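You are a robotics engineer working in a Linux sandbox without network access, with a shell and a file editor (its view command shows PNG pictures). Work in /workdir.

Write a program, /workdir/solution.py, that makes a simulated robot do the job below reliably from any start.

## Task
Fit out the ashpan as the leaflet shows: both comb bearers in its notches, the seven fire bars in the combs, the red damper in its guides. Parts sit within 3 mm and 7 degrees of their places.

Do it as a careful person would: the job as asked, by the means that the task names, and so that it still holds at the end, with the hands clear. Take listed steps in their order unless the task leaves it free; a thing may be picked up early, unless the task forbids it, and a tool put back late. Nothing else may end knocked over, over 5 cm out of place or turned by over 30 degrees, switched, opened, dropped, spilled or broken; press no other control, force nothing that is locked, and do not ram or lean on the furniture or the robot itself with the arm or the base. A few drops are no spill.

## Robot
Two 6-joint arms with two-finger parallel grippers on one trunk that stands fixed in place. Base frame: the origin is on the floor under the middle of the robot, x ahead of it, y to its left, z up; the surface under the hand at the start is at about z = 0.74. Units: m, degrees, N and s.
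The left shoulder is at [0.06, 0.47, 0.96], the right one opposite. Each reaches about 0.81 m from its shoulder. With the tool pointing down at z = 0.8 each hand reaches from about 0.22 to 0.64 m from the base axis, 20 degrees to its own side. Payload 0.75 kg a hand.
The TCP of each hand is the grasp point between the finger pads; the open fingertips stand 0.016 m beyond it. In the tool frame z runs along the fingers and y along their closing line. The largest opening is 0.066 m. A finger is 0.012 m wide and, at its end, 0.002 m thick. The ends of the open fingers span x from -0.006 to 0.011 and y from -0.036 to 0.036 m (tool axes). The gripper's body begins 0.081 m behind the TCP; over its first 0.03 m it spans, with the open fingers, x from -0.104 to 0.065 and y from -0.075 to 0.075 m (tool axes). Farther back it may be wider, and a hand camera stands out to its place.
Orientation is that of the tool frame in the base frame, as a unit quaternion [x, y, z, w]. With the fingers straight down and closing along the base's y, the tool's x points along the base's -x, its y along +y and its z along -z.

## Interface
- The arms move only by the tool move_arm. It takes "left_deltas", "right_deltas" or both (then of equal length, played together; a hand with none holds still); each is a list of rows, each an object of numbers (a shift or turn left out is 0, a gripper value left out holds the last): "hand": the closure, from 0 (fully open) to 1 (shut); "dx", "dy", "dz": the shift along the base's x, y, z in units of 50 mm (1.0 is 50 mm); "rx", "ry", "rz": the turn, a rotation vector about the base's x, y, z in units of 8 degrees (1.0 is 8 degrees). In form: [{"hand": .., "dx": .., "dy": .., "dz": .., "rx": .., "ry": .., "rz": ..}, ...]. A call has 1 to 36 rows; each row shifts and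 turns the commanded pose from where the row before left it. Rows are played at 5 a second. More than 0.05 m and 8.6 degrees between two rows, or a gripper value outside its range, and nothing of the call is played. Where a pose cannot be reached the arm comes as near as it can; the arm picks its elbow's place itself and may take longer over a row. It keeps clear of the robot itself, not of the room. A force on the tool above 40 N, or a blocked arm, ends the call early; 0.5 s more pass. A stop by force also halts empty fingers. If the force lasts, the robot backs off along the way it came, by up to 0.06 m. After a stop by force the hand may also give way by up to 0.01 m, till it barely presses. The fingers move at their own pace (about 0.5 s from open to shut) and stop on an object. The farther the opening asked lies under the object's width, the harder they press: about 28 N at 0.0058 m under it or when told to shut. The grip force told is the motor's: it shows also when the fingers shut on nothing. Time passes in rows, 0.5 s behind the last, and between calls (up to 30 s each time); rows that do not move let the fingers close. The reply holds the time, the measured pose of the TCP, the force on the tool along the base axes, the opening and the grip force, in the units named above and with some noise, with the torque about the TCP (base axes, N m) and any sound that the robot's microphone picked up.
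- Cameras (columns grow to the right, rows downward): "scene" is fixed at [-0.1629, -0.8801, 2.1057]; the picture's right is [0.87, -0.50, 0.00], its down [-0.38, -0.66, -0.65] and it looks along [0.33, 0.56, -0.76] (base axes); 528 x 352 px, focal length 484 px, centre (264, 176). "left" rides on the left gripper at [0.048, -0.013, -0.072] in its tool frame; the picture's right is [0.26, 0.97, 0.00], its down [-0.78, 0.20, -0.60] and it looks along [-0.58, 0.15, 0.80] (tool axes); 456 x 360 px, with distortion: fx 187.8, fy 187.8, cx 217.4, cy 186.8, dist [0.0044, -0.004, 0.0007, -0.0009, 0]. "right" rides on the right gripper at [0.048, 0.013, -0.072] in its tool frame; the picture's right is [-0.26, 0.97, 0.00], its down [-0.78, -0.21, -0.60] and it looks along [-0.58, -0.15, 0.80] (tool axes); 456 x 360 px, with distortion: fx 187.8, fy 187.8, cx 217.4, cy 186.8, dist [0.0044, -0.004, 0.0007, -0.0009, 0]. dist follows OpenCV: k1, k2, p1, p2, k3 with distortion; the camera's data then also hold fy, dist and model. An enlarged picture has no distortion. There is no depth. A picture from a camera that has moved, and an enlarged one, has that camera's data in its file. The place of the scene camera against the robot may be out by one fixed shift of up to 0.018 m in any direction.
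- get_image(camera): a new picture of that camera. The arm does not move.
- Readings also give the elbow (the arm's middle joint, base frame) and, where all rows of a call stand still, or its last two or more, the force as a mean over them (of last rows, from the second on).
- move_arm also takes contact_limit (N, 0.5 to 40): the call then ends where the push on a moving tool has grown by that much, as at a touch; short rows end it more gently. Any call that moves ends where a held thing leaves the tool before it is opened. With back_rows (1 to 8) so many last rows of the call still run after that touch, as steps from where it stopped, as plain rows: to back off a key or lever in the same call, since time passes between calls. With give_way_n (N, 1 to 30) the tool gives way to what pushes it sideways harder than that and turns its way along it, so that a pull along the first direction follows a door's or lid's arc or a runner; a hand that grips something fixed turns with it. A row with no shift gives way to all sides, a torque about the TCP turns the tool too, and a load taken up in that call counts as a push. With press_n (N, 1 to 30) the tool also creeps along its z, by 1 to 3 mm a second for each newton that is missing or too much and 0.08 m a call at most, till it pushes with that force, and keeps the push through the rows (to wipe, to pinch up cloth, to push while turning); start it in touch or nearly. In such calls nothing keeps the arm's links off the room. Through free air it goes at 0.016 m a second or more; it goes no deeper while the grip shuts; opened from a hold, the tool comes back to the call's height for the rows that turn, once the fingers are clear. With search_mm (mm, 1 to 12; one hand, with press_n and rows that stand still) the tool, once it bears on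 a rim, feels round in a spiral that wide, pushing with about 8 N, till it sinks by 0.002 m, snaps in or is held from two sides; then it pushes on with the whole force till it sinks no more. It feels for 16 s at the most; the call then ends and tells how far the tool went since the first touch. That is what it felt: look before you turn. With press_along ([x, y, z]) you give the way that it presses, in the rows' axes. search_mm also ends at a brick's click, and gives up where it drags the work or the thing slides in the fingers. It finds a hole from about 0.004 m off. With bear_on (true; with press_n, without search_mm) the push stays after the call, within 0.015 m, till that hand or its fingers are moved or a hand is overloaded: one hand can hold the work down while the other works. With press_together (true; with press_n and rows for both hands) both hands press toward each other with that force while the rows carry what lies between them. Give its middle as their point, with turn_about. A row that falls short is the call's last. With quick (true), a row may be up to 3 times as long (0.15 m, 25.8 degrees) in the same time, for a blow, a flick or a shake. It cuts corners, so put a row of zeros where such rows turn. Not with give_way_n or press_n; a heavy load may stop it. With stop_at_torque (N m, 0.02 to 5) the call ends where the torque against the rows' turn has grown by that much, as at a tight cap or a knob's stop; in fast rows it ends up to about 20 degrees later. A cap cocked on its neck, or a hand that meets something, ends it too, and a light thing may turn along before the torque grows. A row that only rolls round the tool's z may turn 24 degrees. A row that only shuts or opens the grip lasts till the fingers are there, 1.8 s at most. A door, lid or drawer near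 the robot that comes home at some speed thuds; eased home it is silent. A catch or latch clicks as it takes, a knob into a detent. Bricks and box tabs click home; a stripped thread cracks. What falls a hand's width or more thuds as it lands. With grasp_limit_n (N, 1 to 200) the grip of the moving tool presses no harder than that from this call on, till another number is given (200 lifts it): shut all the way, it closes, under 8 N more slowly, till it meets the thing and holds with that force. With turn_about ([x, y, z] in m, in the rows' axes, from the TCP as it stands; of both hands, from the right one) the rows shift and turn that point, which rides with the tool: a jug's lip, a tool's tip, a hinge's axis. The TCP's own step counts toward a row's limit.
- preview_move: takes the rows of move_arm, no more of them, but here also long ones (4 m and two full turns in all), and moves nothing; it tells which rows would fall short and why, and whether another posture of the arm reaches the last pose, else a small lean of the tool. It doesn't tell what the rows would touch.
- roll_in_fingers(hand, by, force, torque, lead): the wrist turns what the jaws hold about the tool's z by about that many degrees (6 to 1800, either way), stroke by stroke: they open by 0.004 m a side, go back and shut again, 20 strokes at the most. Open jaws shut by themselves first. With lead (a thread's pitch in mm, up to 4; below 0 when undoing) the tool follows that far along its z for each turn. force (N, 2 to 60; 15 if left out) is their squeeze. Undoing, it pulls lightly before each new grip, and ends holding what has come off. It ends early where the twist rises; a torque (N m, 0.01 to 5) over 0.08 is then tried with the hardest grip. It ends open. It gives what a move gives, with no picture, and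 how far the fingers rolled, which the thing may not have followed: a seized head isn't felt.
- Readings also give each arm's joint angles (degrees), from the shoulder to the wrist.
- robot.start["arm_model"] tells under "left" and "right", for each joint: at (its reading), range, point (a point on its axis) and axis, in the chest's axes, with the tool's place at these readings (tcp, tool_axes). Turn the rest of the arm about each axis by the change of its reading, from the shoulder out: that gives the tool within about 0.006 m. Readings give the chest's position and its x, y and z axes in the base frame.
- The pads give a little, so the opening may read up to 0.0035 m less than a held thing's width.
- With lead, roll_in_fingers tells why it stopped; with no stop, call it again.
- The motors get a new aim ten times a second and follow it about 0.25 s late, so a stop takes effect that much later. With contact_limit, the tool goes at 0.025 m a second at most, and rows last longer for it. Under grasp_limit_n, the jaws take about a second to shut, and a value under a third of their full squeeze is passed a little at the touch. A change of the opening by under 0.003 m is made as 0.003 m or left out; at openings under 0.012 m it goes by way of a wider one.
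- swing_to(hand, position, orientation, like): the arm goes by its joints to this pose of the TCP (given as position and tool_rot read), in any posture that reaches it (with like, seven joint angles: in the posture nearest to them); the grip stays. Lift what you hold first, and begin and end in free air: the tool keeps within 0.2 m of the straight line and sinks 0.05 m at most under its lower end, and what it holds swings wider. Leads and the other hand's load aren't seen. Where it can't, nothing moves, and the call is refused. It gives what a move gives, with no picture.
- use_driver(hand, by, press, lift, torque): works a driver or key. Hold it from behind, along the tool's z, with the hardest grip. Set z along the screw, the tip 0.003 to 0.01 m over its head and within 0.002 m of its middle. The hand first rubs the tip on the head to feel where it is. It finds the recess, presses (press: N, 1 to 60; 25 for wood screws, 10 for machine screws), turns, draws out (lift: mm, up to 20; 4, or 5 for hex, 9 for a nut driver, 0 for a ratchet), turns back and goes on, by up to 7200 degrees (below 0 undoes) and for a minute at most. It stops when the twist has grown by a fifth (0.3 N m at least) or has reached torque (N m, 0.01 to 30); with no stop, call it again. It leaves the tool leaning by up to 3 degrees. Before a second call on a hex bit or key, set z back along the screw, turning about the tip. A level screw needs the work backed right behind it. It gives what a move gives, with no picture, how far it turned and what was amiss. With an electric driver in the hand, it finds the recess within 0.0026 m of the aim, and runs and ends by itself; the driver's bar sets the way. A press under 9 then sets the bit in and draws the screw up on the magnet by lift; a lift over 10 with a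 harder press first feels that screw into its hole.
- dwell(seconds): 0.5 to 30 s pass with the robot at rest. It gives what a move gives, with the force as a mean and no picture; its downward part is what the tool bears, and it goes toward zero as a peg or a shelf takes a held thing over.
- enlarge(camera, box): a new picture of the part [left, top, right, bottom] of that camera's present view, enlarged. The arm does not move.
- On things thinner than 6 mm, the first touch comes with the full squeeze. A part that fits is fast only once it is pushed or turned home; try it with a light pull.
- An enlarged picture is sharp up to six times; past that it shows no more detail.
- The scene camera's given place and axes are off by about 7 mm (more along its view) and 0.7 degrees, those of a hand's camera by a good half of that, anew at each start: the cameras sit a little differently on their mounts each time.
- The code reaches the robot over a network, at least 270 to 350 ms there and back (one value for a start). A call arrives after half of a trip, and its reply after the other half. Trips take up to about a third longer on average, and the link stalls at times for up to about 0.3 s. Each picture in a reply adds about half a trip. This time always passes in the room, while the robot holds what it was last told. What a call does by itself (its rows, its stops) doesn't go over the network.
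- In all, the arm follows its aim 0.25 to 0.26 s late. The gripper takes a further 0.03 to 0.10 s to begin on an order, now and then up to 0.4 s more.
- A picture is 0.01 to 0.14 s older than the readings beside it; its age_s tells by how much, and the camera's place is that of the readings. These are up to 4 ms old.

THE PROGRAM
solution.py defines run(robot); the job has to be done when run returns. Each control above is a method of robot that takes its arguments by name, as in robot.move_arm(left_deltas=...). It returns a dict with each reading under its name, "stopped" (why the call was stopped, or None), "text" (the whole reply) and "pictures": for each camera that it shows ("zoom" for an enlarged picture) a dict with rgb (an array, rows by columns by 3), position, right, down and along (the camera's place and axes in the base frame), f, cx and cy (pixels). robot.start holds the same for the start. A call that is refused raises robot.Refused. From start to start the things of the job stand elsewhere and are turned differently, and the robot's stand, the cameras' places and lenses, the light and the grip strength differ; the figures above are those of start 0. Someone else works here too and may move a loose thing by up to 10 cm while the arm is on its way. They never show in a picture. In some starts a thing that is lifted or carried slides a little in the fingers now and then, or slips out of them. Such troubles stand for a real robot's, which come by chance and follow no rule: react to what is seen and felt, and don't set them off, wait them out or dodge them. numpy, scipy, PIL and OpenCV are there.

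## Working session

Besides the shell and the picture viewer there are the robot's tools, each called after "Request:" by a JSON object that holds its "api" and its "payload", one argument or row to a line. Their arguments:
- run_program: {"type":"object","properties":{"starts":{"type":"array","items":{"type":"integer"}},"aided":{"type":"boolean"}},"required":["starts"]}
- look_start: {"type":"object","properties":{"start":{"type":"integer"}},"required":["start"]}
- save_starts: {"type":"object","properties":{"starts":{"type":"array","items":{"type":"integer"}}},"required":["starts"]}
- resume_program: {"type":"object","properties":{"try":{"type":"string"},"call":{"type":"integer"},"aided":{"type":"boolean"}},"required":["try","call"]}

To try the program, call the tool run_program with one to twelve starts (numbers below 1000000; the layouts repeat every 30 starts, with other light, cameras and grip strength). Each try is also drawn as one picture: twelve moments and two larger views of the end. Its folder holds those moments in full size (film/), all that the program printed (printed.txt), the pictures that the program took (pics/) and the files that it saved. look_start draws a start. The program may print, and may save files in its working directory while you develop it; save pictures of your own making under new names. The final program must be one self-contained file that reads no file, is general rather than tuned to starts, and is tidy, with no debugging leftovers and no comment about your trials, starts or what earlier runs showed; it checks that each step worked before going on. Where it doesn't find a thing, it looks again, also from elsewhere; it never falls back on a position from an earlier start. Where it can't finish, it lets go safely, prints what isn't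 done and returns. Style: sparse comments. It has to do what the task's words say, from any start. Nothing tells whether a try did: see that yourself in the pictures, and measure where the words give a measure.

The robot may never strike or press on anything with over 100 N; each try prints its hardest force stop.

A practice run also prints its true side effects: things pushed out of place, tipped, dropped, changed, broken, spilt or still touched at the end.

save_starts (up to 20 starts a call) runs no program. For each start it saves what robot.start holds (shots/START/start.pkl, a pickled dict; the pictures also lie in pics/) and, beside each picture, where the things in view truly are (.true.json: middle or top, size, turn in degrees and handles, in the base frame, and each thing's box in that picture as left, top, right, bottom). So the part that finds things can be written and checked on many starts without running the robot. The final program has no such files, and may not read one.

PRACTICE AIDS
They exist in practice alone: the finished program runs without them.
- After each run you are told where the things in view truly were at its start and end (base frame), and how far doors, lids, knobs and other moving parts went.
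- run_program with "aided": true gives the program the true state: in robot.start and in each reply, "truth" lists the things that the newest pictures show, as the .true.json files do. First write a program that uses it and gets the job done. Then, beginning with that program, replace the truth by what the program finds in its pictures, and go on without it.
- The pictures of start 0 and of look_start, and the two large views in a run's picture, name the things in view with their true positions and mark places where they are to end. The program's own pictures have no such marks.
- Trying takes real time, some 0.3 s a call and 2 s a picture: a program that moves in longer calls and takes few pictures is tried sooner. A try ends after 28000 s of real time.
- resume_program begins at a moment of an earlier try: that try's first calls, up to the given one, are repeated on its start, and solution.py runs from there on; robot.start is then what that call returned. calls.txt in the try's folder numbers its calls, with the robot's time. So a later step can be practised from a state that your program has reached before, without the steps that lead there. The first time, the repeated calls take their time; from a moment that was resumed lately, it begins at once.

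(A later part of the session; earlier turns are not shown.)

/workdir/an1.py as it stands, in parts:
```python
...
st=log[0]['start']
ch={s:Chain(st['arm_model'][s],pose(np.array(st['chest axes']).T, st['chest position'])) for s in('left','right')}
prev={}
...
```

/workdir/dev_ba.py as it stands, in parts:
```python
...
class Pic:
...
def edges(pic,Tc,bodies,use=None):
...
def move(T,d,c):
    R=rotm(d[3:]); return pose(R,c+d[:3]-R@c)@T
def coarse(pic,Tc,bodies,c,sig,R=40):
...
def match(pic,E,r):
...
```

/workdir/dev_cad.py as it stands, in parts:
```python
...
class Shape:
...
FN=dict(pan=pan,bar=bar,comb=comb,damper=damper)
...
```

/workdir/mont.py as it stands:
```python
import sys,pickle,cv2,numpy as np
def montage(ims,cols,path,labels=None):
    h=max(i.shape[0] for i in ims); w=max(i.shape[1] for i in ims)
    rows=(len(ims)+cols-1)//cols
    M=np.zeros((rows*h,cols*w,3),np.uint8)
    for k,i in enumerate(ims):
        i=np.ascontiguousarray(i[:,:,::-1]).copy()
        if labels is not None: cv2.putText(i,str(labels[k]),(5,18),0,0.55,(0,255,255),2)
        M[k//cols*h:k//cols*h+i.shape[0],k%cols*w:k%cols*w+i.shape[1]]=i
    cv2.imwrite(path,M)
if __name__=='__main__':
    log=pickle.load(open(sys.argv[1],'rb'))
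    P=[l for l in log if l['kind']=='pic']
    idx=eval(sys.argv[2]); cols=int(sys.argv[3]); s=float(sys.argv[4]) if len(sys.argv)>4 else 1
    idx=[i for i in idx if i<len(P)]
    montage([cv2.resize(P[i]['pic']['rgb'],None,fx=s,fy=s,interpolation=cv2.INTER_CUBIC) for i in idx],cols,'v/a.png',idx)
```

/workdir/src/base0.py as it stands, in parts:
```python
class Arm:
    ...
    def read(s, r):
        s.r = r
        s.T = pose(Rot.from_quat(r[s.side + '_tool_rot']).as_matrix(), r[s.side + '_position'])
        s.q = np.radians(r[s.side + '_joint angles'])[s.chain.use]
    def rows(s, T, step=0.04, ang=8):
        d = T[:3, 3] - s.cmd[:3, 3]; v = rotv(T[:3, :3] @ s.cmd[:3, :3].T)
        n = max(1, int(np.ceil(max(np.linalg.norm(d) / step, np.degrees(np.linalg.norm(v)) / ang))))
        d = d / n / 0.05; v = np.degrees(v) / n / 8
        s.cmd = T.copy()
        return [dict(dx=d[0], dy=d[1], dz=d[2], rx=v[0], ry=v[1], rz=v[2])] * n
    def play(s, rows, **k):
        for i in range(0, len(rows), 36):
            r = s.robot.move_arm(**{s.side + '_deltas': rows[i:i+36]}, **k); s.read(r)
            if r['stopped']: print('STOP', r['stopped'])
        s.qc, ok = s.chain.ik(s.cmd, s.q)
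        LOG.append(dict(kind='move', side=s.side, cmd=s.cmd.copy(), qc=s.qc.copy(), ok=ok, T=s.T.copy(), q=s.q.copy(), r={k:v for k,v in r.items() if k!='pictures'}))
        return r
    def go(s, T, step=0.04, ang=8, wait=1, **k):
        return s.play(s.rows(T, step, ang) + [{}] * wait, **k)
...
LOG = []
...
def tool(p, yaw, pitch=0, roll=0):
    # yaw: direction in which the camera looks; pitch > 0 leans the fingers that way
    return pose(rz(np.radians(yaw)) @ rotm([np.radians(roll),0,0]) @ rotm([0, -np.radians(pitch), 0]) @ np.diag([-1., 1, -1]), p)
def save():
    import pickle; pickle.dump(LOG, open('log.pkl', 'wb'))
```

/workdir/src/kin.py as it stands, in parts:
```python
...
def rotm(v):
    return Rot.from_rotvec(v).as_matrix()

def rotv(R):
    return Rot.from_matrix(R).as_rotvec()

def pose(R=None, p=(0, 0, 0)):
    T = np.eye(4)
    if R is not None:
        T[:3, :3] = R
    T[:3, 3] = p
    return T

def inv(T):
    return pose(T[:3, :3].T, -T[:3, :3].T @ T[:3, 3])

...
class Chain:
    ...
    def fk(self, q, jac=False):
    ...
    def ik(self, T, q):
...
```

View /workdir/v/a.png

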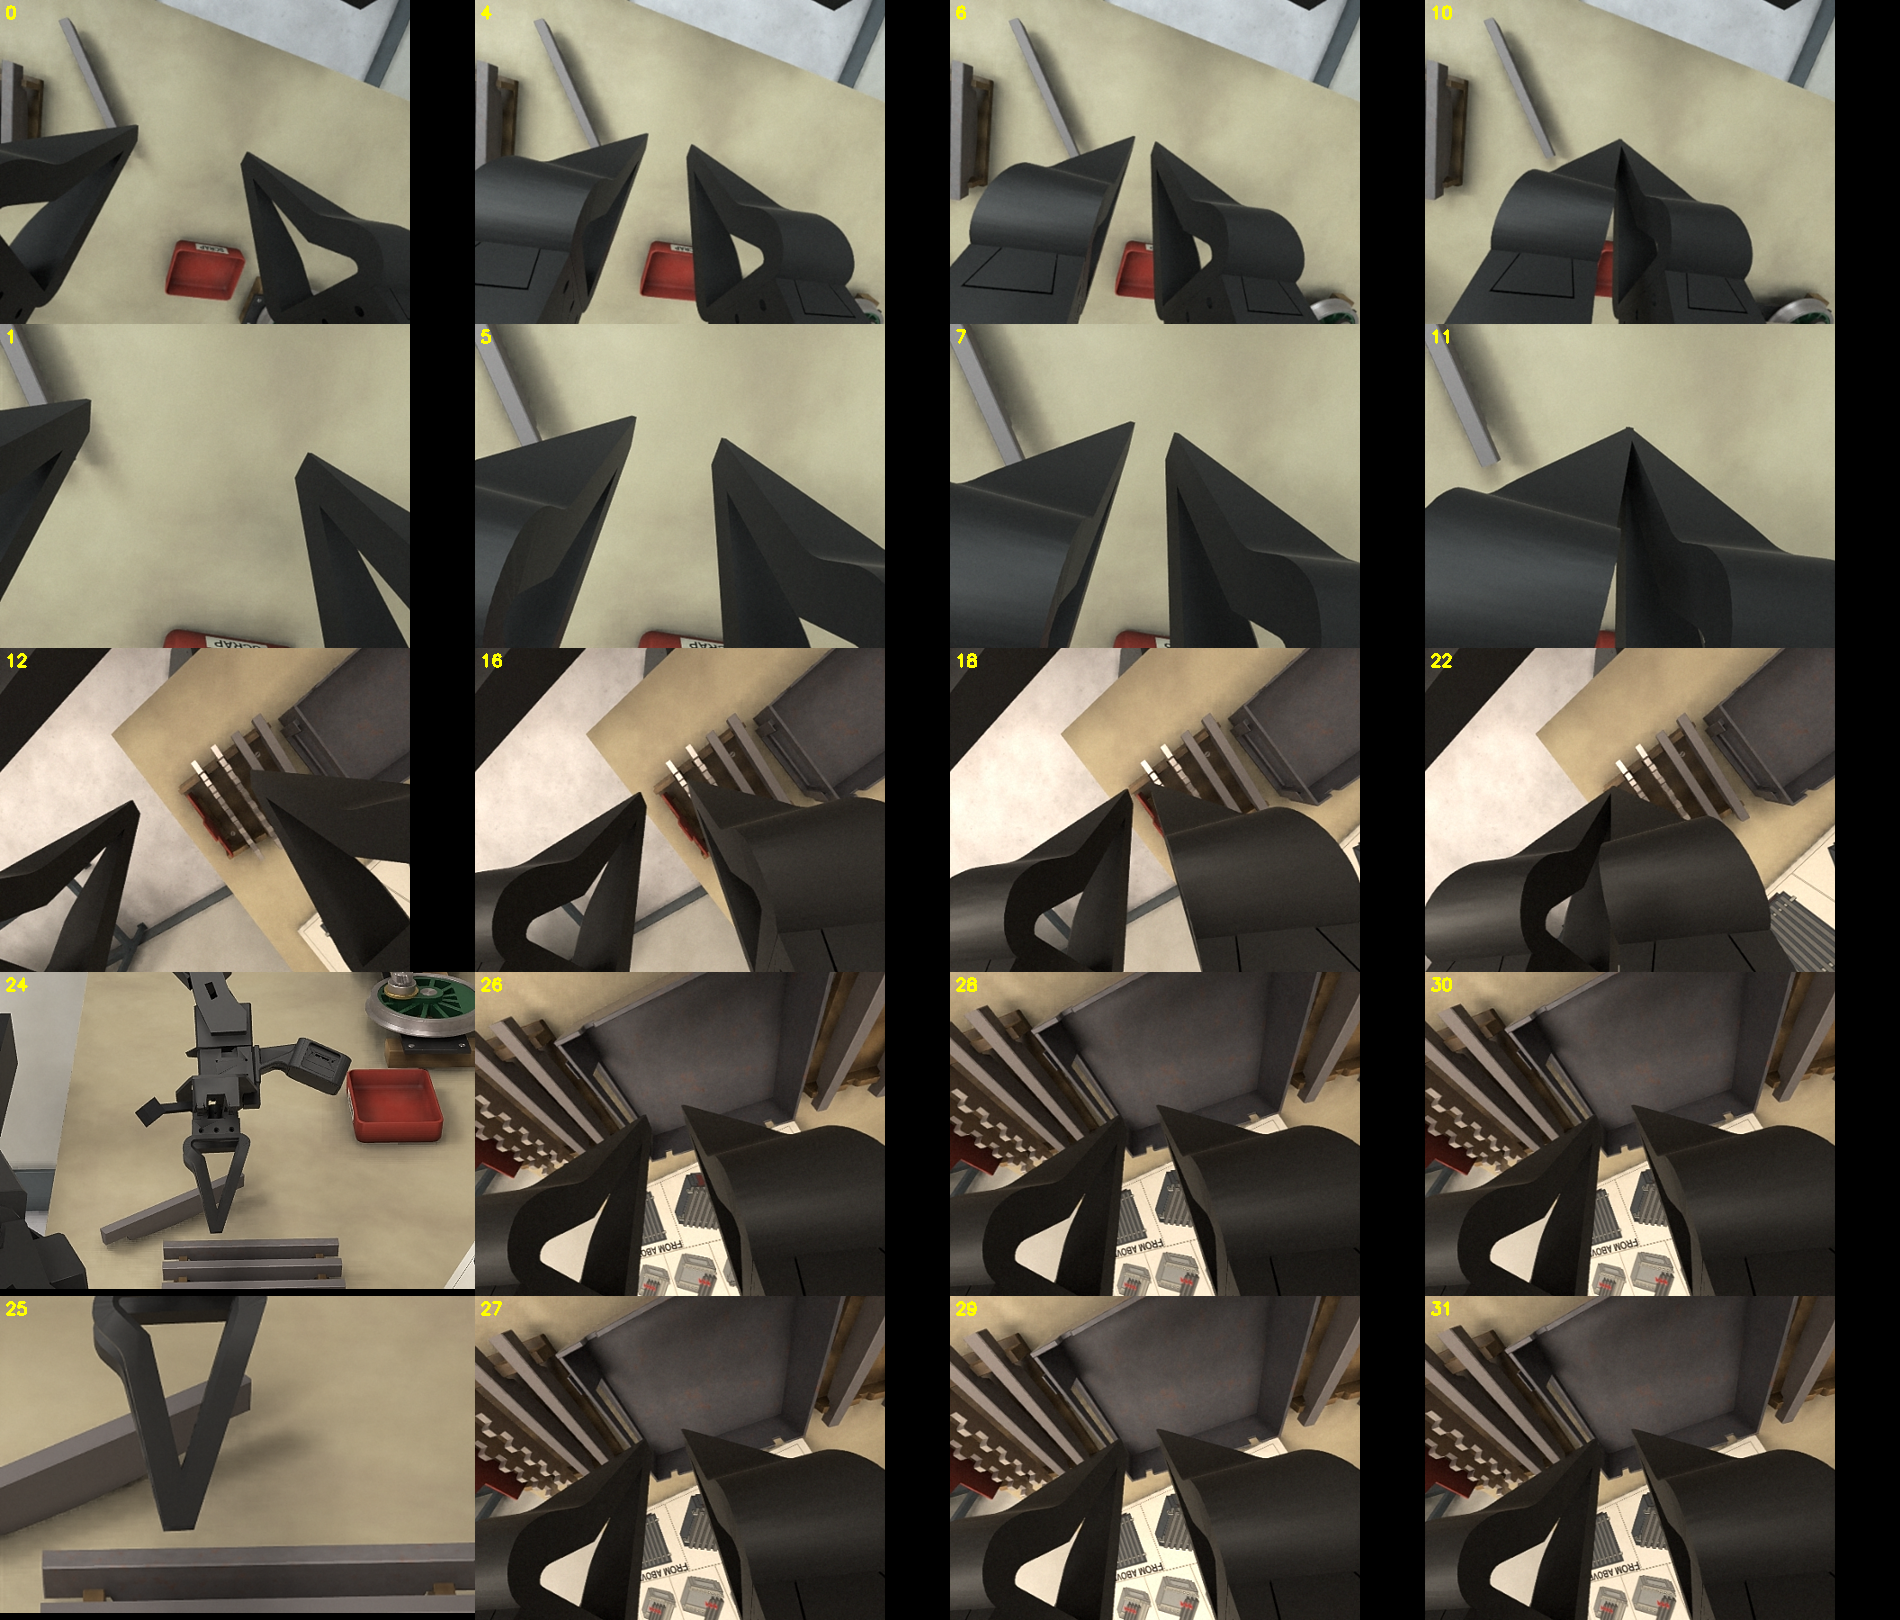

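```bash
cd /workdir; cat > an2.py <<'E'
from dev_ba import *
np.set_printoptions(precision=2,suppress=True,linewidth=200)
views,W,Pm=pickle.load(open('ba2.pkl','rb'))
Pm.update(rL=80,ccz=1,cc=.3,cs2=6.6)
S={k:Shape(f(Pm)) for k,f in FN.items()}; B=[(S[k],T) for k,T in W]
log=pickle.load(open('runs/008_start4/log.pkl','rb'))
st=log[0]['start']; ch=Chain(st['arm_model']['right'],pose(np.array(st['chest axes']).T, st['chest position']))
def fine(pic,Tc,c,rs=(4,3,2,1.5,1.5)):
    for r in rs:
        E=edges(pic,Tc,B); off,w=match(pic,E,r); J=-np.c_[E['g'],np.cross(E['Pw']-c,E['g'])]
        Tc=move(Tc,np.linalg.solve(J.T@(J*w[:,None]),J.T@(w*off)),c)
    return Tc
Ed=None;out=[]
for i,l in enumerate(log):
    if l.get('tag')!='hyst': continue
    m=log[i-1]; mask=np.ones((360,456),bool); mask[125:]=False
    pic=Pic(l['pic'],mask); c=l['T'][:3,3]
    if Ed is None:
        Tc,sc=coarse(pic,pic.T0,B,c,np.r_[[.005]*3,[.04]*3]); Tc,sc=coarse(pic,Tc,B,c,np.r_[[.002]*3,[.012]*3],20)
    else: Tc,sc=coarse(pic,Ed@pic.T0,B,c,np.r_[[.001]*3,[.01]*3],20)
    Tc=fine(pic,Tc,c); Ed=Tc@inv(pic.T0)
    X=pose(rotm([0,0,0]),[0,0,0])
    qi=ch.ik(l['T'],l['q'])[0]; qt=ch.ik(Ed@l['T'],l['q'])[0]
    print(m['j'],'cmd',np.degrees(m['qc'][m['j']]).round(2),'lag',np.degrees(m['qc']-qi),'true-read',np.degrees(qt-qi),((Ed@l['T'])[:3,3]-c)*1e3,np.degrees(rotv(Ed[:3,:3])))
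for v in views[:-1]:
    l=v['l']; print(l['cam'][0],np.degrees(l['q']).round(),((v['E']@l['T'])[:3,3]-l['T'][:3,3])*1e3,np.degrees(rotv(v['E'][:3,:3])))
E
python3 an2.py
```

```text
0 cmd 49.88 lag [ 0.57  1.13 -2.32 -0.2   1.05  0.36] true-read [ 0.49  0.14  0.6   0.44 -2.69  2.16] [-1.2   8.77 -3.33] [ 2.29 -0.75 -1.37]
0 cmd 48.38 lag [ 0.11  0.95 -2.   -0.22  0.73  0.29] true-read [ 0.44  0.12  0.6   0.54 -2.63  2.08] [-1.01  8.5  -3.27] [ 2.28 -0.71 -1.39]
0 cmd 48.23 lag [-0.01  1.02 -2.09 -0.22  0.76  0.32] true-read [ 0.47  0.13  0.58  0.5  -2.61  2.11] [-1.09  8.61 -3.26] [ 2.25 -0.73 -1.38]
0 cmd 48.08 lag [-0.14  0.92 -1.91 -0.23  0.67  0.36] true-read [ 0.45  0.12  0.62  0.49 -2.66  2.09] [-0.97  8.47 -3.3 ] [ 2.26 -0.75 -1.38]
0 cmd 47.93 lag [-0.32  0.84 -1.76 -0.24  0.61  0.34] true-read [ 0.46  0.11  0.63  0.46 -2.66  2.12] [-0.97  8.45 -3.26] [ 2.25 -0.77 -1.38]
0 cmd 47.63 lag [-0.38  0.85 -1.76 -0.06  0.58  0.16] true-read [ 0.45  0.11  0.61  0.49 -2.65  2.09] [-0.87  8.48 -3.24] [ 2.27 -0.76 -1.37]
0 cmd 46.88 lag [-0.17  0.88 -1.76 -0.05  0.55  0.2 ] true-read [ 0.49 -0.02  0.85  0.32 -2.8   2.23] [-1.09  8.11 -3.2 ] [ 2.22 -0.93 -1.36]
0 cmd 48.38 lag [ 0.44  0.8  -1.62 -0.13  0.75  0.14] true-read [ 0.49  0.1   0.66  0.43 -2.69  2.17] [-1.11  8.56 -3.3 ] [ 2.25 -0.8  -1.37]
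0 cmd 48.53 lag [ 0.51  0.73 -1.52 -0.23  0.65  0.23] true-read [ 0.46  0.14  0.55  0.47 -2.63  2.08] [-0.77  8.67 -3.13] [ 2.26 -0.78 -1.35]
0 cmd 48.68 lag [ 0.48  0.76 -1.54 -0.04  0.61  0.2 ] true-read [ 0.41  0.16  0.51  0.54 -2.59  2.03] [-0.62  8.53 -3.21] [ 2.28 -0.71 -1.37]
0 cmd 48.83 lag [ 0.41  0.72 -1.48 -0.11  0.66  0.24] true-read [ 0.45  0.14  0.54  0.5  -2.58  2.1 ] [-0.94  8.61 -3.16] [ 2.26 -0.72 -1.38]
0 cmd 49.13 lag [ 0.44  0.69 -1.41 -0.08  0.58  0.08] true-read [ 0.47  0.17  0.54  0.48 -2.63  2.1 ] [-0.98  8.77 -3.35] [ 2.27 -0.73 -1.36]
0 cmd 48.38 lag [-0.34  0.72 -1.47  0.02  0.69  0.11] true-read [ 0.46  0.16  0.52  0.49 -2.6   2.09] [-0.9   8.73 -3.23] [ 2.28 -0.72 -1.35]
1 cmd 35.23 lag [-0.28  0.9  -1.31  0.03  0.64  0.08] true-read [ 0.51  0.12  0.64  0.39 -2.68  2.25] [-1.24  8.57 -3.54] [ 2.22 -0.82 -1.43]
1 cmd 33.73 lag [-0.23 -0.59 -1.37 -0.04  0.77  0.03] true-read [ 0.5   0.13  0.61  0.42 -2.65  2.22] [-1.19  8.62 -3.4 ] [ 2.23 -0.8  -1.42]
1 cmd 33.58 lag [-0.24 -0.67 -1.41  0.04  0.65 -0.  ] true-read [ 0.49  0.13  0.57  0.38 -2.61  2.21] [-0.97  8.51 -3.23] [ 2.2  -0.83 -1.42]
1 cmd 33.43 lag [-0.2  -0.89 -1.18 -0.04  0.18  0.12] true-read [ 0.48  0.13  0.57  0.41 -2.62  2.17] [-0.97  8.56 -3.29] [ 2.21 -0.82 -1.4 ]
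1 cmd 33.28 lag [-0.18 -0.69 -1.16 -0.05  0.54  0.15] true-read [ 0.5   0.09  0.62  0.4  -2.62  2.17] [-1.25  8.53 -3.14] [ 2.21 -0.8  -1.37]
1 cmd 32.98 lag [-0.19 -0.7  -1.22 -0.02  0.64  0.13] true-read [ 0.47  0.13  0.53  0.47 -2.59  2.1 ] [-0.94  8.67 -3.03] [ 2.25 -0.76 -1.36]
1 cmd 32.23 lag [-0.18 -0.73 -1.17 -0.05  0.6  -0.  ] true-read [ 0.47  0.08  0.63  0.45 -2.65  2.12] [-1.05  8.53 -2.95] [ 2.28 -0.76 -1.36]
1 cmd 33.73 lag [-0.21  0.8  -1.27  0.08  0.31 -0.08] true-read [ 0.43  0.1   0.61  0.53 -2.65  2.07] [-0.94  8.48 -3.15] [ 2.3  -0.72 -1.37]
1 cmd 33.88 lag [-0.18  0.75 -1.15  0.06  0.23 -0.04] true-read [ 0.47  0.13  0.57  0.52 -2.62  2.12] [-1.1   8.76 -3.26] [ 2.29 -0.72 -1.38]
1 cmd 34.03 lag [-0.14  0.84 -1.11  0.    0.52  0.01] true-read [ 0.45  0.15  0.51  0.49 -2.58  2.11] [-0.82  8.69 -3.07] [ 2.28 -0.74 -1.38]
1 cmd 34.18 lag [-0.15  0.86 -1.15  0.02  0.68 -0.05] true-read [ 0.44  0.11  0.61  0.5  -2.64  2.1 ] [-1.01  8.46 -3.22] [ 2.28 -0.72 -1.38]
1 cmd 34.48 lag [-0.15  0.94 -1.22  0.02  0.82  0.04] true-read [ 0.45  0.11  0.65  0.5  -2.66  2.11] [-1.14  8.36 -3.42] [ 2.27 -0.71 -1.39]
1 cmd 33.73 lag [-0.13  0.17 -1.21 -0.03  0.5  -0.01] true-read [ 0.47  0.12  0.61  0.48 -2.65  2.12] [-1.14  8.6  -3.34] [ 2.26 -0.75 -1.37]
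2 cmd 79.5 lag [-0.14  0.24 -1.18 -0.02  1.09 -0.06] true-read [ 0.51  0.13  0.63  0.39 -2.67  2.23] [-1.22  8.52 -3.54] [ 2.2  -0.82 -1.42]
2 cmd 78.0 lag [-0.09  0.16 -1.52 -0.26  0.37  0.13] true-read [ 0.51  0.11  0.65  0.43 -2.69  2.21] [-1.32  8.69 -3.42] [ 2.24 -0.8  -1.41]
2 cmd 77.85 lag [-0.09  0.22 -1.71 -0.19  0.82  0.05] true-read [ 0.44  0.13  0.58  0.48 -2.64  2.08] [-0.86  8.45 -3.23] [ 2.26 -0.75 -1.38]
2 cmd 77.7 lag [-0.09  0.19 -1.74 -0.2   0.74  0.07] true-read [ 0.45  0.12  0.58  0.46 -2.63  2.11] [-0.88  8.48 -3.18] [ 2.25 -0.77 -1.38]
2 cmd 77.55 lag [-0.03  0.17 -1.75 -0.11  0.69  0.11] true-read [ 0.45  0.15  0.53  0.5  -2.59  2.08] [-0.89  8.58 -3.2 ] [ 2.25 -0.73 -1.37]
2 cmd 77.25 lag [-0.1   0.18 -1.84 -0.07  0.79  0.03] true-read [ 0.46  0.13  0.54  0.5  -2.59  2.1 ] [-0.97  8.67 -3.03] [ 2.28 -0.73 -1.38]
2 cmd 76.5 lag [-0.01  0.2  -1.94 -0.04  0.79  0.16] true-read [ 0.47  0.11  0.61  0.44 -2.66  2.15] [-1.    8.62 -3.12] [ 2.28 -0.76 -1.37]
2 cmd 78.0 lag [-0.01  0.28 -0.98 -0.08  0.76  0.14] true-read [ 0.47  0.17  0.56  0.48 -2.65  2.11] [-0.96  8.77 -3.41] [ 2.28 -0.74 -1.37]
2 cmd 78.15 lag [-0.07  0.18 -1.22  0.11  0.89 -0.06] true-read [ 0.47  0.11  0.6   0.49 -2.64  2.14] [-1.13  8.6  -3.24] [ 2.28 -0.74 -1.39]
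2 cmd 78.3 lag [-0.03  0.21 -1.16  0.03  1.05  0.  ] true-read [ 0.46  0.14  0.57  0.52 -2.62  2.1 ] [-1.1   8.66 -3.29] [ 2.28 -0.71 -1.38]
2 cmd 78.45 lag [ 0.    0.3  -1.2  -0.36  1.04  0.21] true-read [ 0.44  0.15  0.56  0.47 -2.64  2.09] [-0.77  8.54 -3.24] [ 2.26 -0.76 -1.38]
2 cmd 78.75 lag [ 0.01  0.23 -0.94  0.02  0.71  0.41] true-read [ 0.46  0.14  0.58  0.44 -2.64  2.15] [-0.89  8.54 -3.31] [ 2.24 -0.79 -1.4 ]
2 cmd 78.0 lag [-0.02  0.24 -1.58  0.01  0.41  0.18] true-read [ 0.47  0.18  0.5   0.49 -2.58  2.1 ] [-0.88  8.76 -3.33] [ 2.24 -0.75 -1.38]
3 cmd -6.24 lag [-0.01  0.23 -1.49 -0.16  0.52  0.1 ] true-read [ 0.5   0.13  0.7   0.44 -2.82  2.1 ] [-0.92  8.51 -3.64] [ 2.16 -0.83 -1.48]
3 cmd -10.24 lag [ 0.05  0.3  -1.46 -0.41  0.69  0.32] true-read [ 0.49  0.1   0.64  0.47 -2.65  2.14] [-1.25  8.58 -3.24] [ 2.24 -0.76 -1.38]
3 cmd -10.64 lag [ 0.02  0.24 -1.27 -0.3   0.35  0.21] true-read [ 0.44  0.11  0.65  0.47 -2.69  2.11] [-0.92  8.36 -3.46] [ 2.26 -0.77 -1.38]
3 cmd -11.04 lag [ 0.03  0.27 -1.27 -0.33  0.46  0.28] true-read [ 0.47  0.14  0.53  0.46 -2.58  2.14] [-0.95  8.69 -3.13] [ 2.26 -0.77 -1.37]
3 cmd -11.44 lag [-0.04  0.25 -1.26 -0.16  0.4   0.08] true-read [ 0.46  0.14  0.57  0.45 -2.62  2.15] [-0.97  8.66 -3.32] [ 2.28 -0.77 -1.35]
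3 cmd -12.24 lag [-0.02  0.27 -1.28 -0.22  0.51  0.1 ] true-read [ 0.46  0.1   0.62  0.42 -2.64  2.14] [-1.05  8.52 -3.28] [ 2.28 -0.79 -1.29]
3 cmd -14.24 lag [ 0.02  0.23 -1.18 -0.45  0.72  0.14] true-read [ 0.52  0.08  0.66  0.31 -2.67  2.27] [-1.31  8.75 -3.25] [ 2.32 -0.86 -1.22]
3 cmd -10.24 lag [-0.    0.21 -1.15  0.1   0.81  0.04] true-read [ 0.45  0.14  0.55  0.51 -2.6   2.08] [-0.93  8.6  -3.15] [ 2.27 -0.72 -1.37]
3 cmd -9.84 lag [ 0.01  0.27 -1.27  0.04  0.84  0.15] true-read [ 0.47  0.12  0.59  0.48 -2.63  2.12] [-1.02  8.59 -3.14] [ 2.26 -0.75 -1.39]
3 cmd -9.44 lag [ 0.04  0.25 -1.22  0.33  0.73  0.12] true-read [ 0.46  0.12  0.6   0.48 -2.64  2.12] [-1.01  8.56 -3.18] [ 2.25 -0.75 -1.4 ]
3 cmd -9.04 lag [-0.01  0.24 -1.2   0.28  0.68  0.03] true-read [ 0.45  0.16  0.54  0.52 -2.63  2.07] [-0.89  8.69 -3.29] [ 2.26 -0.73 -1.39]
3 cmd -8.24 lag [ 0.02  0.27 -1.28  0.11  1.05  0.13] true-read [ 0.5   0.09  0.63  0.45 -2.67  2.13] [-1.14  8.64 -2.99] [ 2.23 -0.77 -1.42]
3 cmd -10.24 lag [-0.01  0.23 -1.19 -0.33  0.37  0.03] true-read [ 0.49  0.14  0.55  0.46 -2.62  2.14] [-1.01  8.76 -3.25] [ 2.24 -0.77 -1.38]
4 cmd 63.67 lag [ 0.06  0.24 -1.19 -0.21  0.58  0.16] true-read [ 0.47  0.08  0.73  0.44 -2.74  2.22] [-1.08  8.28 -3.9 ] [ 2.2  -0.87 -1.47]
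4 cmd 60.67 lag [ 0.03  0.33 -1.31 -0.18  0.24  0.13] true-read [ 0.47  0.06  0.71  0.45 -2.71  2.15] [-1.16  8.37 -3.26] [ 2.26 -0.79 -1.38]
4 cmd 60.37 lag [-0.02  0.3  -1.25 -0.02  0.28 -0.01] true-read [ 0.44  0.11  0.61  0.49 -2.65  2.09] [-0.93  8.44 -3.27] [ 2.27 -0.74 -1.38]
4 cmd 60.07 lag [ 0.02  0.27 -1.23  0.07  0.66  0.16] true-read [ 0.44  0.15  0.52  0.53 -2.59  2.06] [-0.86  8.69 -3.05] [ 2.3  -0.71 -1.36]
4 cmd 59.77 lag [ 0.    0.29 -1.26  0.03  0.61  0.02] true-read [ 0.47  0.14  0.51  0.47 -2.54  2.1 ] [-1.    8.69 -2.88] [ 2.25 -0.72 -1.35]
4 cmd 59.17 lag [-0.03  0.26 -1.24  0.13  0.66  0.  ] true-read [ 0.48  0.09  0.61  0.42 -2.64  2.16] [-1.1   8.57 -2.86] [ 2.28 -0.75 -1.35]
4 cmd 57.67 lag [ 0.02  0.28 -1.28 -0.06  0.93 -0.01] true-read [ 0.52  0.1   0.56  0.38 -2.6   2.16] [-1.26  8.88 -2.43] [ 2.3  -0.73 -1.3 ]
4 cmd 60.67 lag [ 0.01  0.37 -1.49  0.07  1.23 -0.1 ] true-read [ 0.47  0.17  0.49  0.5  -2.57  2.11] [-0.96  8.86 -3.13] [ 2.27 -0.72 -1.37]
4 cmd 60.97 lag [ 0.01  0.27 -1.33 -0.19  1.01 -0.05] true-read [ 0.44  0.1   0.62  0.51 -2.64  2.09] [-0.99  8.42 -3.17] [ 2.27 -0.73 -1.39]
4 cmd 61.27 lag [-0.01  0.3  -1.35  0.1   0.78 -0.04] true-read [ 0.46  0.13  0.55  0.46 -2.6   2.12] [-0.89  8.62 -3.18] [ 2.24 -0.78 -1.37]
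4 cmd 61.57 lag [-0.02  0.32 -1.38  0.1   1.09 -0.05] true-read [ 0.43  0.13  0.54  0.54 -2.59  2.05] [-0.85  8.53 -3.19] [ 2.27 -0.72 -1.38]
4 cmd 62.17 lag [-0.    0.35 -1.47 -0.04  0.78 -0.01] true-read [ 0.53  0.08  0.71  0.37 -2.71  2.29] [-1.36  8.55 -3.55] [ 2.21 -0.86 -1.44]
4 cmd 60.67 lag [-0.02  0.32 -1.37 -0.01  0.68 -0.04] true-read [ 0.46  0.15  0.54  0.47 -2.6   2.1 ] [-0.9   8.64 -3.23] [ 2.25 -0.75 -1.36]
5 cmd 55.79 lag [ 0.01  0.28 -1.28 -0.07  0.69  0.37] true-read [ 0.45  0.1   0.62  0.49 -2.7   2.11] [-0.89  8.61 -3.13] [ 2.32 -0.78 -1.38]
5 cmd 52.79 lag [ 0.01  0.31 -1.31 -0.09  0.53 -0.53] true-read [ 0.47  0.09  0.65  0.49 -2.67  2.11] [-1.21  8.56 -3.25] [ 2.27 -0.75 -1.37]
5 cmd 52.49 lag [-0.01  0.29 -1.27 -0.01  0.41 -0.76] true-read [ 0.46  0.1   0.63  0.5  -2.65  2.11] [-1.13  8.54 -3.24] [ 2.27 -0.74 -1.38]
5 cmd 52.19 lag [ 0.03  0.28 -1.21 -0.1   0.28 -0.16] true-read [ 0.45  0.14  0.56  0.48 -2.62  2.09] [-0.89  8.58 -3.3 ] [ 2.25 -0.76 -1.37]
5 cmd 51.89 lag [ 0.04  0.26 -1.17 -0.29  0.47 -0.04] true-read [ 0.48  0.19  0.48  0.5  -2.57  2.1 ] [-0.94  8.89 -3.31] [ 2.24 -0.73 -1.37]
5 cmd 51.29 lag [ 0.05  0.27 -1.16 -0.33  0.3  -0.36] true-read [ 0.48  0.14  0.57  0.48 -2.62  2.11] [-1.06  8.73 -3.31] [ 2.24 -0.76 -1.37]
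5 cmd 49.79 lag [ 0.04  0.23 -1.07 -0.14  0.62 -0.13] true-read [ 0.46  0.21  0.42  0.5  -2.5   2.09] [-0.76  8.79 -3.21] [ 2.22 -0.71 -1.39]
5 cmd 52.79 lag [ 0.05  0.29 -1.18 -0.04  0.74  0.51] true-read [ 0.46  0.14  0.56  0.48 -2.61  2.11] [-0.97  8.63 -3.2 ] [ 2.26 -0.74 -1.37]
5 cmd 53.09 lag [ 0.02  0.26 -1.15 -0.01  0.88  0.64] true-read [ 0.45  0.14  0.55  0.52 -2.6   2.07] [-0.96  8.64 -3.15] [ 2.28 -0.71 -1.37]
5 cmd 53.39 lag [ 0.04  0.26 -1.16  0.1   0.57  0.13] true-read [ 0.48  0.1   0.61  0.48 -2.63  2.14] [-1.21  8.66 -3.2 ] [ 2.27 -0.75 -1.37]
5 cmd 53.69 lag [ 0.05  0.33 -1.28  0.07  0.85  0.19] true-read [ 0.46  0.1   0.6   0.51 -2.63  2.09] [-1.09  8.58 -3.09] [ 2.29 -0.73 -1.36]
5 cmd 54.29 lag [ 0.03  0.29 -1.22  0.12  0.78  0.07] true-read [ 0.43  0.07  0.68  0.53 -2.7   2.07] [-1.01  8.35 -3.18] [ 2.32 -0.73 -1.37]
5 cmd 52.79 lag [ 0.02  0.3  -1.2   0.04  0.83 -0.37] true-read [ 0.45  0.1   0.62  0.5  -2.65  2.09] [-0.99  8.49 -3.16] [ 2.29 -0.74 -1.36]
r [42. 36. 63.  0. 82. 42.] [-1.11  7.14 -4.76] [ 1.6  -1.08 -1.9 ]
r [43. 42. 63.  1. 74. -2.] [-2.38  7.61 -4.8 ] [ 0.87 -1.07 -1.9 ]
r [ 46.  51.  49.   1.  81. -44.] [-4.13  6.89 -5.24] [ 0.5  -1.59 -1.91]
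r [ 37.  36.  79.  15.  59. -59.] [-3.1   6.59 -3.48] [ 0.09 -1.73 -2.32]
r [ 28.  28.  94.  36.  51. -83.] [-2.49  4.38 -3.14] [-0.94 -1.16 -2.62]
r [ 55.  26.  95. -28.  48.  72.] [-2.66 10.11 -2.29] [ 2.86  0.03 -0.59]
r [43. 33. 83.  0. 64. 42.] [-0.9   7.05 -4.76] [ 1.66 -1.07 -1.85]
r [ 30.  15. 112.  -6.  45.  34.] [ 0.46  6.39 -2.35] [ 1.7  -1.11 -1.47]
r [ 38.   7. 129. -43.  26.  74.] [-2.7  10.22 -1.45] [ 2.95  0.33 -0.23]
r [ 13.  19. 105.  25.  56. -91.] [-1.72  2.71 -3.68] [-1.38 -1.41 -2.37]
r [   1.   25.  110.   39.   54. -115.] [-2.81  0.07 -4.88] [-2.08 -0.7  -2.41]
r [26. 19. 95.  0. 66. 25.] [ 0.46  5.04 -3.95] [ 1.11 -1.37 -1.81]
r [26. 22. 96. -1. 62. 96.] [ 1.16  3.66 -4.24] [ 1.46 -2.22 -1.79]
l [37. 20. 88.  1. 72. 36.] [-4.38 -4.57  2.07] [-0.38 -2.71  0.63]
l [ 19.   6. 135.  31.  28. -64.] [-2.94  3.29  1.27] [ 0.94 -2.25  0.88]
l [   5.    9.  148.   90.   28. -137.] [ 3.27 13.58 -8.76] [-0.45  0.58 -3.46]
l [  50.   28.   94.  160.  -46. -119.] [-15.46   6.11   0.32] [2.29 0.17 0.96]
l [  58.   45.   57.  162.  -68. -118.] [-15.55   6.45   0.72] [ 2.3  -0.05  1.46]
```

```bash
cd /workdir; cat > src/e4.py <<'E'
def run(robot):
    L, R = Arm(robot, 'left'), Arm(robot, 'right')
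    LOG.append(dict(kind='start', start=robot.start))
    def swing(a,T,like=None):
        k={} if like is None else dict(like=[float(x) for x in np.insert(np.degrees(like),2,0)])
        r=robot.swing_to(hand=a.side,position=T[:3,3].tolist(),orientation=Rot.from_matrix(T[:3,:3]).as_quat().tolist(),**k)
        a.read(r); a.cmd=T.copy(); a.qc=a.chain.ik(T,a.q)[0]
        print('swing',r['time'],r['stopped'],np.degrees(a.q).round(1),np.degrees(a.qc-a.q).round(2),((T-a.T)[:3,3]*1e3).round(1))
    def centre(a):
        q0=a.qc.copy(); rows=[]
        for f in (1,1,-.8,-.8,.65,.65,-.55,-.55,.45,.45,-.35,-.35,.2,.2,0):
            rows+=a.rows(a.chain.fk(q0+np.radians(f*np.array([.9,1.8,1,.7,.7,.7]))))
        a.play(rows); LOG[-1]['centred']=True
        print(a.side[0],np.degrees(a.q).round(),np.degrees(a.qc-a.q).round(2),((a.cmd-a.T)[:3,3]*1e3).round(1),a.r[a.side+'_contact_force'])
    swing(R,tool([0.30,-0.40,1.0],0)); centre(R)
    swing(L,tool([0.42,0.1,0.92],0)); centre(L)
    p=robot.start['pictures']['scene']
    def zoom_at(P,half):
        d=np.array(P)-p['position']; z=d@p['along']
        u,v=p['cx']+p['f']*(d@p['right'])/z, p['cy']+p['f']*(d@p['down'])/z; r=half*p['f']/z
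        pic(robot,'scene',[max(0,u-1.5*r),max(0,v-r),u+1.5*r,v+r],'ext',None); LOG[-1]['T']=L.T.copy(); LOG[-1]['gap']=L.r['left_finger_gap']
    for yaw,pitch,roll,h in ((0,0,-36,.82),(-90,-36,0,.82),(90,36,0,.82),(90,36,0,0)):
        T=tool([0.42,0.1,0.90],yaw,pitch,roll); T=pose(rotm([np.radians(36),0,0])@tool([0,0,0],yaw)[:3,:3],[.42,.14,.88])
        q,ok=L.chain.ik(T,np.radians([45,40,50,0,100,45+yaw])); print(ok,np.degrees(q).round())
        if ok:
            L.go(T); L.play([{'hand':h}]); zoom_at(T[:3,3]-0.08*T[:3,2],0.13); zoom_at(T[:3,3]-0.02*T[:3,2],0.05)
    swing(L,tool([0.33,0.35,1.0],0)); centre(L)
    rng=np.random.default_rng(1)
    for a,s in((R,-1),):
      n=0
      while n<22:
        T=tool([rng.uniform(.3,.5),s*rng.uniform(0,.3),rng.uniform(.86,.93)],rng.uniform(-180,180),rng.uniform(-35,15))
        az=np.degrees(np.arctan2(T[1,3]+.47,T[0,3]-.06)); yw=np.degrees(np.arctan2(-T[1,0],-T[0,0]))
        q,ok=a.chain.ik(T,np.radians([az,30,80,0,60,(az-yw+180)%360-180]))
        if not ok or q[2]<.4 or q[4]<.35 or abs(q[5])>2.9 or abs(q[3])>1.5: continue
        n+=1; q0=a.qc.copy(); k=int(np.degrees(np.abs(q-q0).max())/5)+2; rows=[]
        for t in np.linspace(0,1,k+1)[1:]:
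            F=a.chain.fk(q0+t*(q-q0)); F[2,3]=max(F[2,3],.86); rows+=a.rows(F)
        a.play(rows); centre(a); a.pic(tag='cal')
    save()
E
cat src/kin.py src/base0.py src/e4.py > solution.py
```

```text
(no output)
```

Request:
{"api": "run_program", "payload": {
  "starts": [4]
}}

```text
start 4: the program ran to its end; ended at 301 s after 96 calls; force stops 0; side effects: none; picture: runs/009_start4/film.png
truly, at the start (base frame, m): ashpan middle [0.451, -0.061, 0.765], turned 5.0 degrees; comb bearer middle [0.445, -0.257, 0.775], turned 0.0 degrees; comb bearer middle [0.445, -0.29, 0.775], turned 0.0 degrees; fire bar middle [0.445, 0.213, 0.764], turned 0.0 degrees; fire bar middle [0.445, 0.18, 0.764], turned 0.0 degrees; fire bar middle [0.445, 0.147, 0.764], turned 0.0 degrees; fire bar middle [0.369, 0.304, 0.754], turned 33.0 degrees; fire bar middle [0.445, 0.081, 0.764], turned 0.0 degrees; fire bar middle [0.445, -0.191, 0.764], turned 0.0 degrees; fire bar middle [0.445, -0.224, 0.764], turned 0.0 degrees; damper slide middle [0.445, -0.323, 0.782], turned 0.0 degrees
truly, at the end (base frame, m): ashpan middle [0.451, -0.061, 0.765], turned 5.0 degrees; comb bearer middle [0.445, -0.257, 0.775], turned 0.0 degrees; comb bearer middle [0.445, -0.29, 0.775], turned 0.0 degrees; fire bar middle [0.445, 0.213, 0.764], turned 0.0 degrees; fire bar middle [0.445, 0.18, 0.764], turned 0.0 degrees; fire bar middle [0.445, 0.147, 0.764], turned 0.0 degrees; fire bar middle [0.369, 0.304, 0.754], turned 33.0 degrees; fire bar middle [0.445, 0.081, 0.764], turned 0.0 degrees; fire bar middle [0.445, -0.191, 0.764], turned 0.0 degrees; fire bar middle [0.445, -0.224, 0.764], turned 0.0 degrees; damper slide middle [0.445, -0.323,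 0.782], turned 0.0 degrees; firegrate leaflet middle [0.737, -0.086, 0.873], turned -69.0 degrees; scrap tray middle [0.625, 0.52, 0.754], turned -90.0 degrees
.420e+01] [-0.24 -1.12 -0.02  0.12 -0.32 -0.31] [0.3 0.6 6.1]
l [ 24. -10. 114.   0.  78.  24.] [-0.14 -0.52 -0.42  0.02 -0.32 -0.11] [ 2.3 -0.4  5. ] [-1.0, -0.8, 0.2]
r [  36.   11.  119.  -24.   43. -109.] [-0.01 -0.68 -0.63 -0.12 -0.06 -0.04] [4.3 3.1 7.4] [-0.1, -0.4, -0.8]
r [ 31.  36.  78.   7. 100.  12.] [-0.08 -0.93 -0.62  0.12  0.27 -0.05] [3.4 1.8 8.7] [-1.7, -1.1, -0.2]
r [ 45.  42.  65. -17.  86. -56.] [-0.21 -1.22 -0.58 -0.07  0.11 -0.05] [ 3.8  1.8 13.3] [-0.2, -0.4, -1.5]
r [ 49.  30.  85.  12.  48. 149.] [ 0.   -1.05 -0.28  0.2  -0.63  0.13] [ 2.9  4.1 12.4] [-1.0, -1.7, 0.5]
r [  41.   55.   38.   10.   98. -131.] [ 0.07 -0.88 -1.92 -0.12  0.36  0.23] [ 4.6  4.5 17.6] [-2.7, -3.3, -0.8]
r [ 40.  44.  62.  -4.  90. 163.] [ 0.05 -1.59 -0.13 -0.23 -0.23 -0.02] [ 3.2  2.  14. ] [-1.3, -1.0, -0.4]
r [ 53.  50.  43.  -3.  92. -47.] [ 0.08 -1.36  0.12  0.1  -0.65 -0.03] [ 1.4  2.9 12.8] [-3.9, -5.1, -1.2]
r [ 33.  22.  93.  -6.  70. 122.] [ 0.01 -1.1  -0.31 -0.14 -0.34 -0.06] [3.7 1.9 9.2] [1.0, 0.7, -0.4]
r [ 42.  31.  87. -24.  75. -58.] [-0.12 -1.17 -0.27 -0.24 -0.25 -0.05] [ 4.5  2.1 10.4] [-2.7, -2.1, 0.8]
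r [ 47.   2. 117. -13.  63. -83.] [-0.   -0.64 -0.46 -0.13  0.02  0.08] [2.8 1.9 5.9] [-0.9, -0.4, -0.6]
r [ 57.  40.  61.   2.  74. -23.] [-0.15 -1.13 -0.59  0.15 -0.49 -0.14] [ 3.5  4.2 13.8] [-1.6, -2.2, -0.3]
r [ 49.  29.  81.  12.  65. -65.] [ 0.   -1.08 -0.36  0.09 -0.08 -0.06] [ 2.3  2.5 11.2] [0.6, 0.4, -0.1]
r [48. 18. 94.  6. 71. 74.] [-0.05 -1.03 -0.3   0.12 -0.39  0.08] [2.3 2.6 9. ] [1.7, 2.0, -0.4]
r [ 43.   6. 112.  10.  62. -80.] [-0.03 -0.85 -0.42  0.03 -0.07 -0.07] [2.2 2.3 7.3] [0.9, -0.4, -0.1]
r [ 48.  49.  43.  -3.  95. 152.] [-0.07 -1.03 -0.9   0.01 -0.03 -0.02] [ 3.2  2.9 13.4] [-3.9, -5.2, -1.1]
r [ 31.  10. 119.  22.  59.  63.] [-0.14 -0.5  -0.82  0.24 -0.25 -0.15] [5.9 3.6 6.1] [-2.0, -1.5, 0.0]
r [  54.   38.   71.  -19.   60. -120.] [-0.1  -1.37 -0.09 -0.4  -0.52  0.14] [ 3.7  2.6 14.9] [-0.2, 0.2, -0.9]
r [54. 44. 55. -1. 84. 97.] [-0.16 -1.14 -0.69 -0.02 -0.12  0.  ] [ 3.5  3.1 14.2] [1.2, 1.3, -0.7]
r [42. 29. 77.  0. 70. -6.] [ 0.17 -0.97 -0.63  0.02 -0.14  0.11] [ 2.4  3.9 12.1] [0.0, -0.5, -0.8]
r [  53.   17.  110.  -27.   45. -108.] [-0.08 -0.6  -0.5  -0.27 -0.51  0.16] [4.1 4.6 7.8] [-0.7, 0.6, 0.4]
r [ 57.  42.  63.  -0.  77. -38.] [ 0.08 -1.01 -0.62  0.1  -0.45  0.15] [ 2.   5.8 12.7] [-1.4, -1.7, -0.6]
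r [54. 32. 80. -1. 82. -5.] [ 0.06 -0.9  -0.48 -0.08 -0.02  0.02] [2.2 3.4 9.6] [1.0, 0.1, -0.4]
```

```bash
cd /workdir; python3 mont.py runs/009_start4/log.pkl "[0,2,4,1,3,5]" 3 1.2
```

```text
(no output)
```

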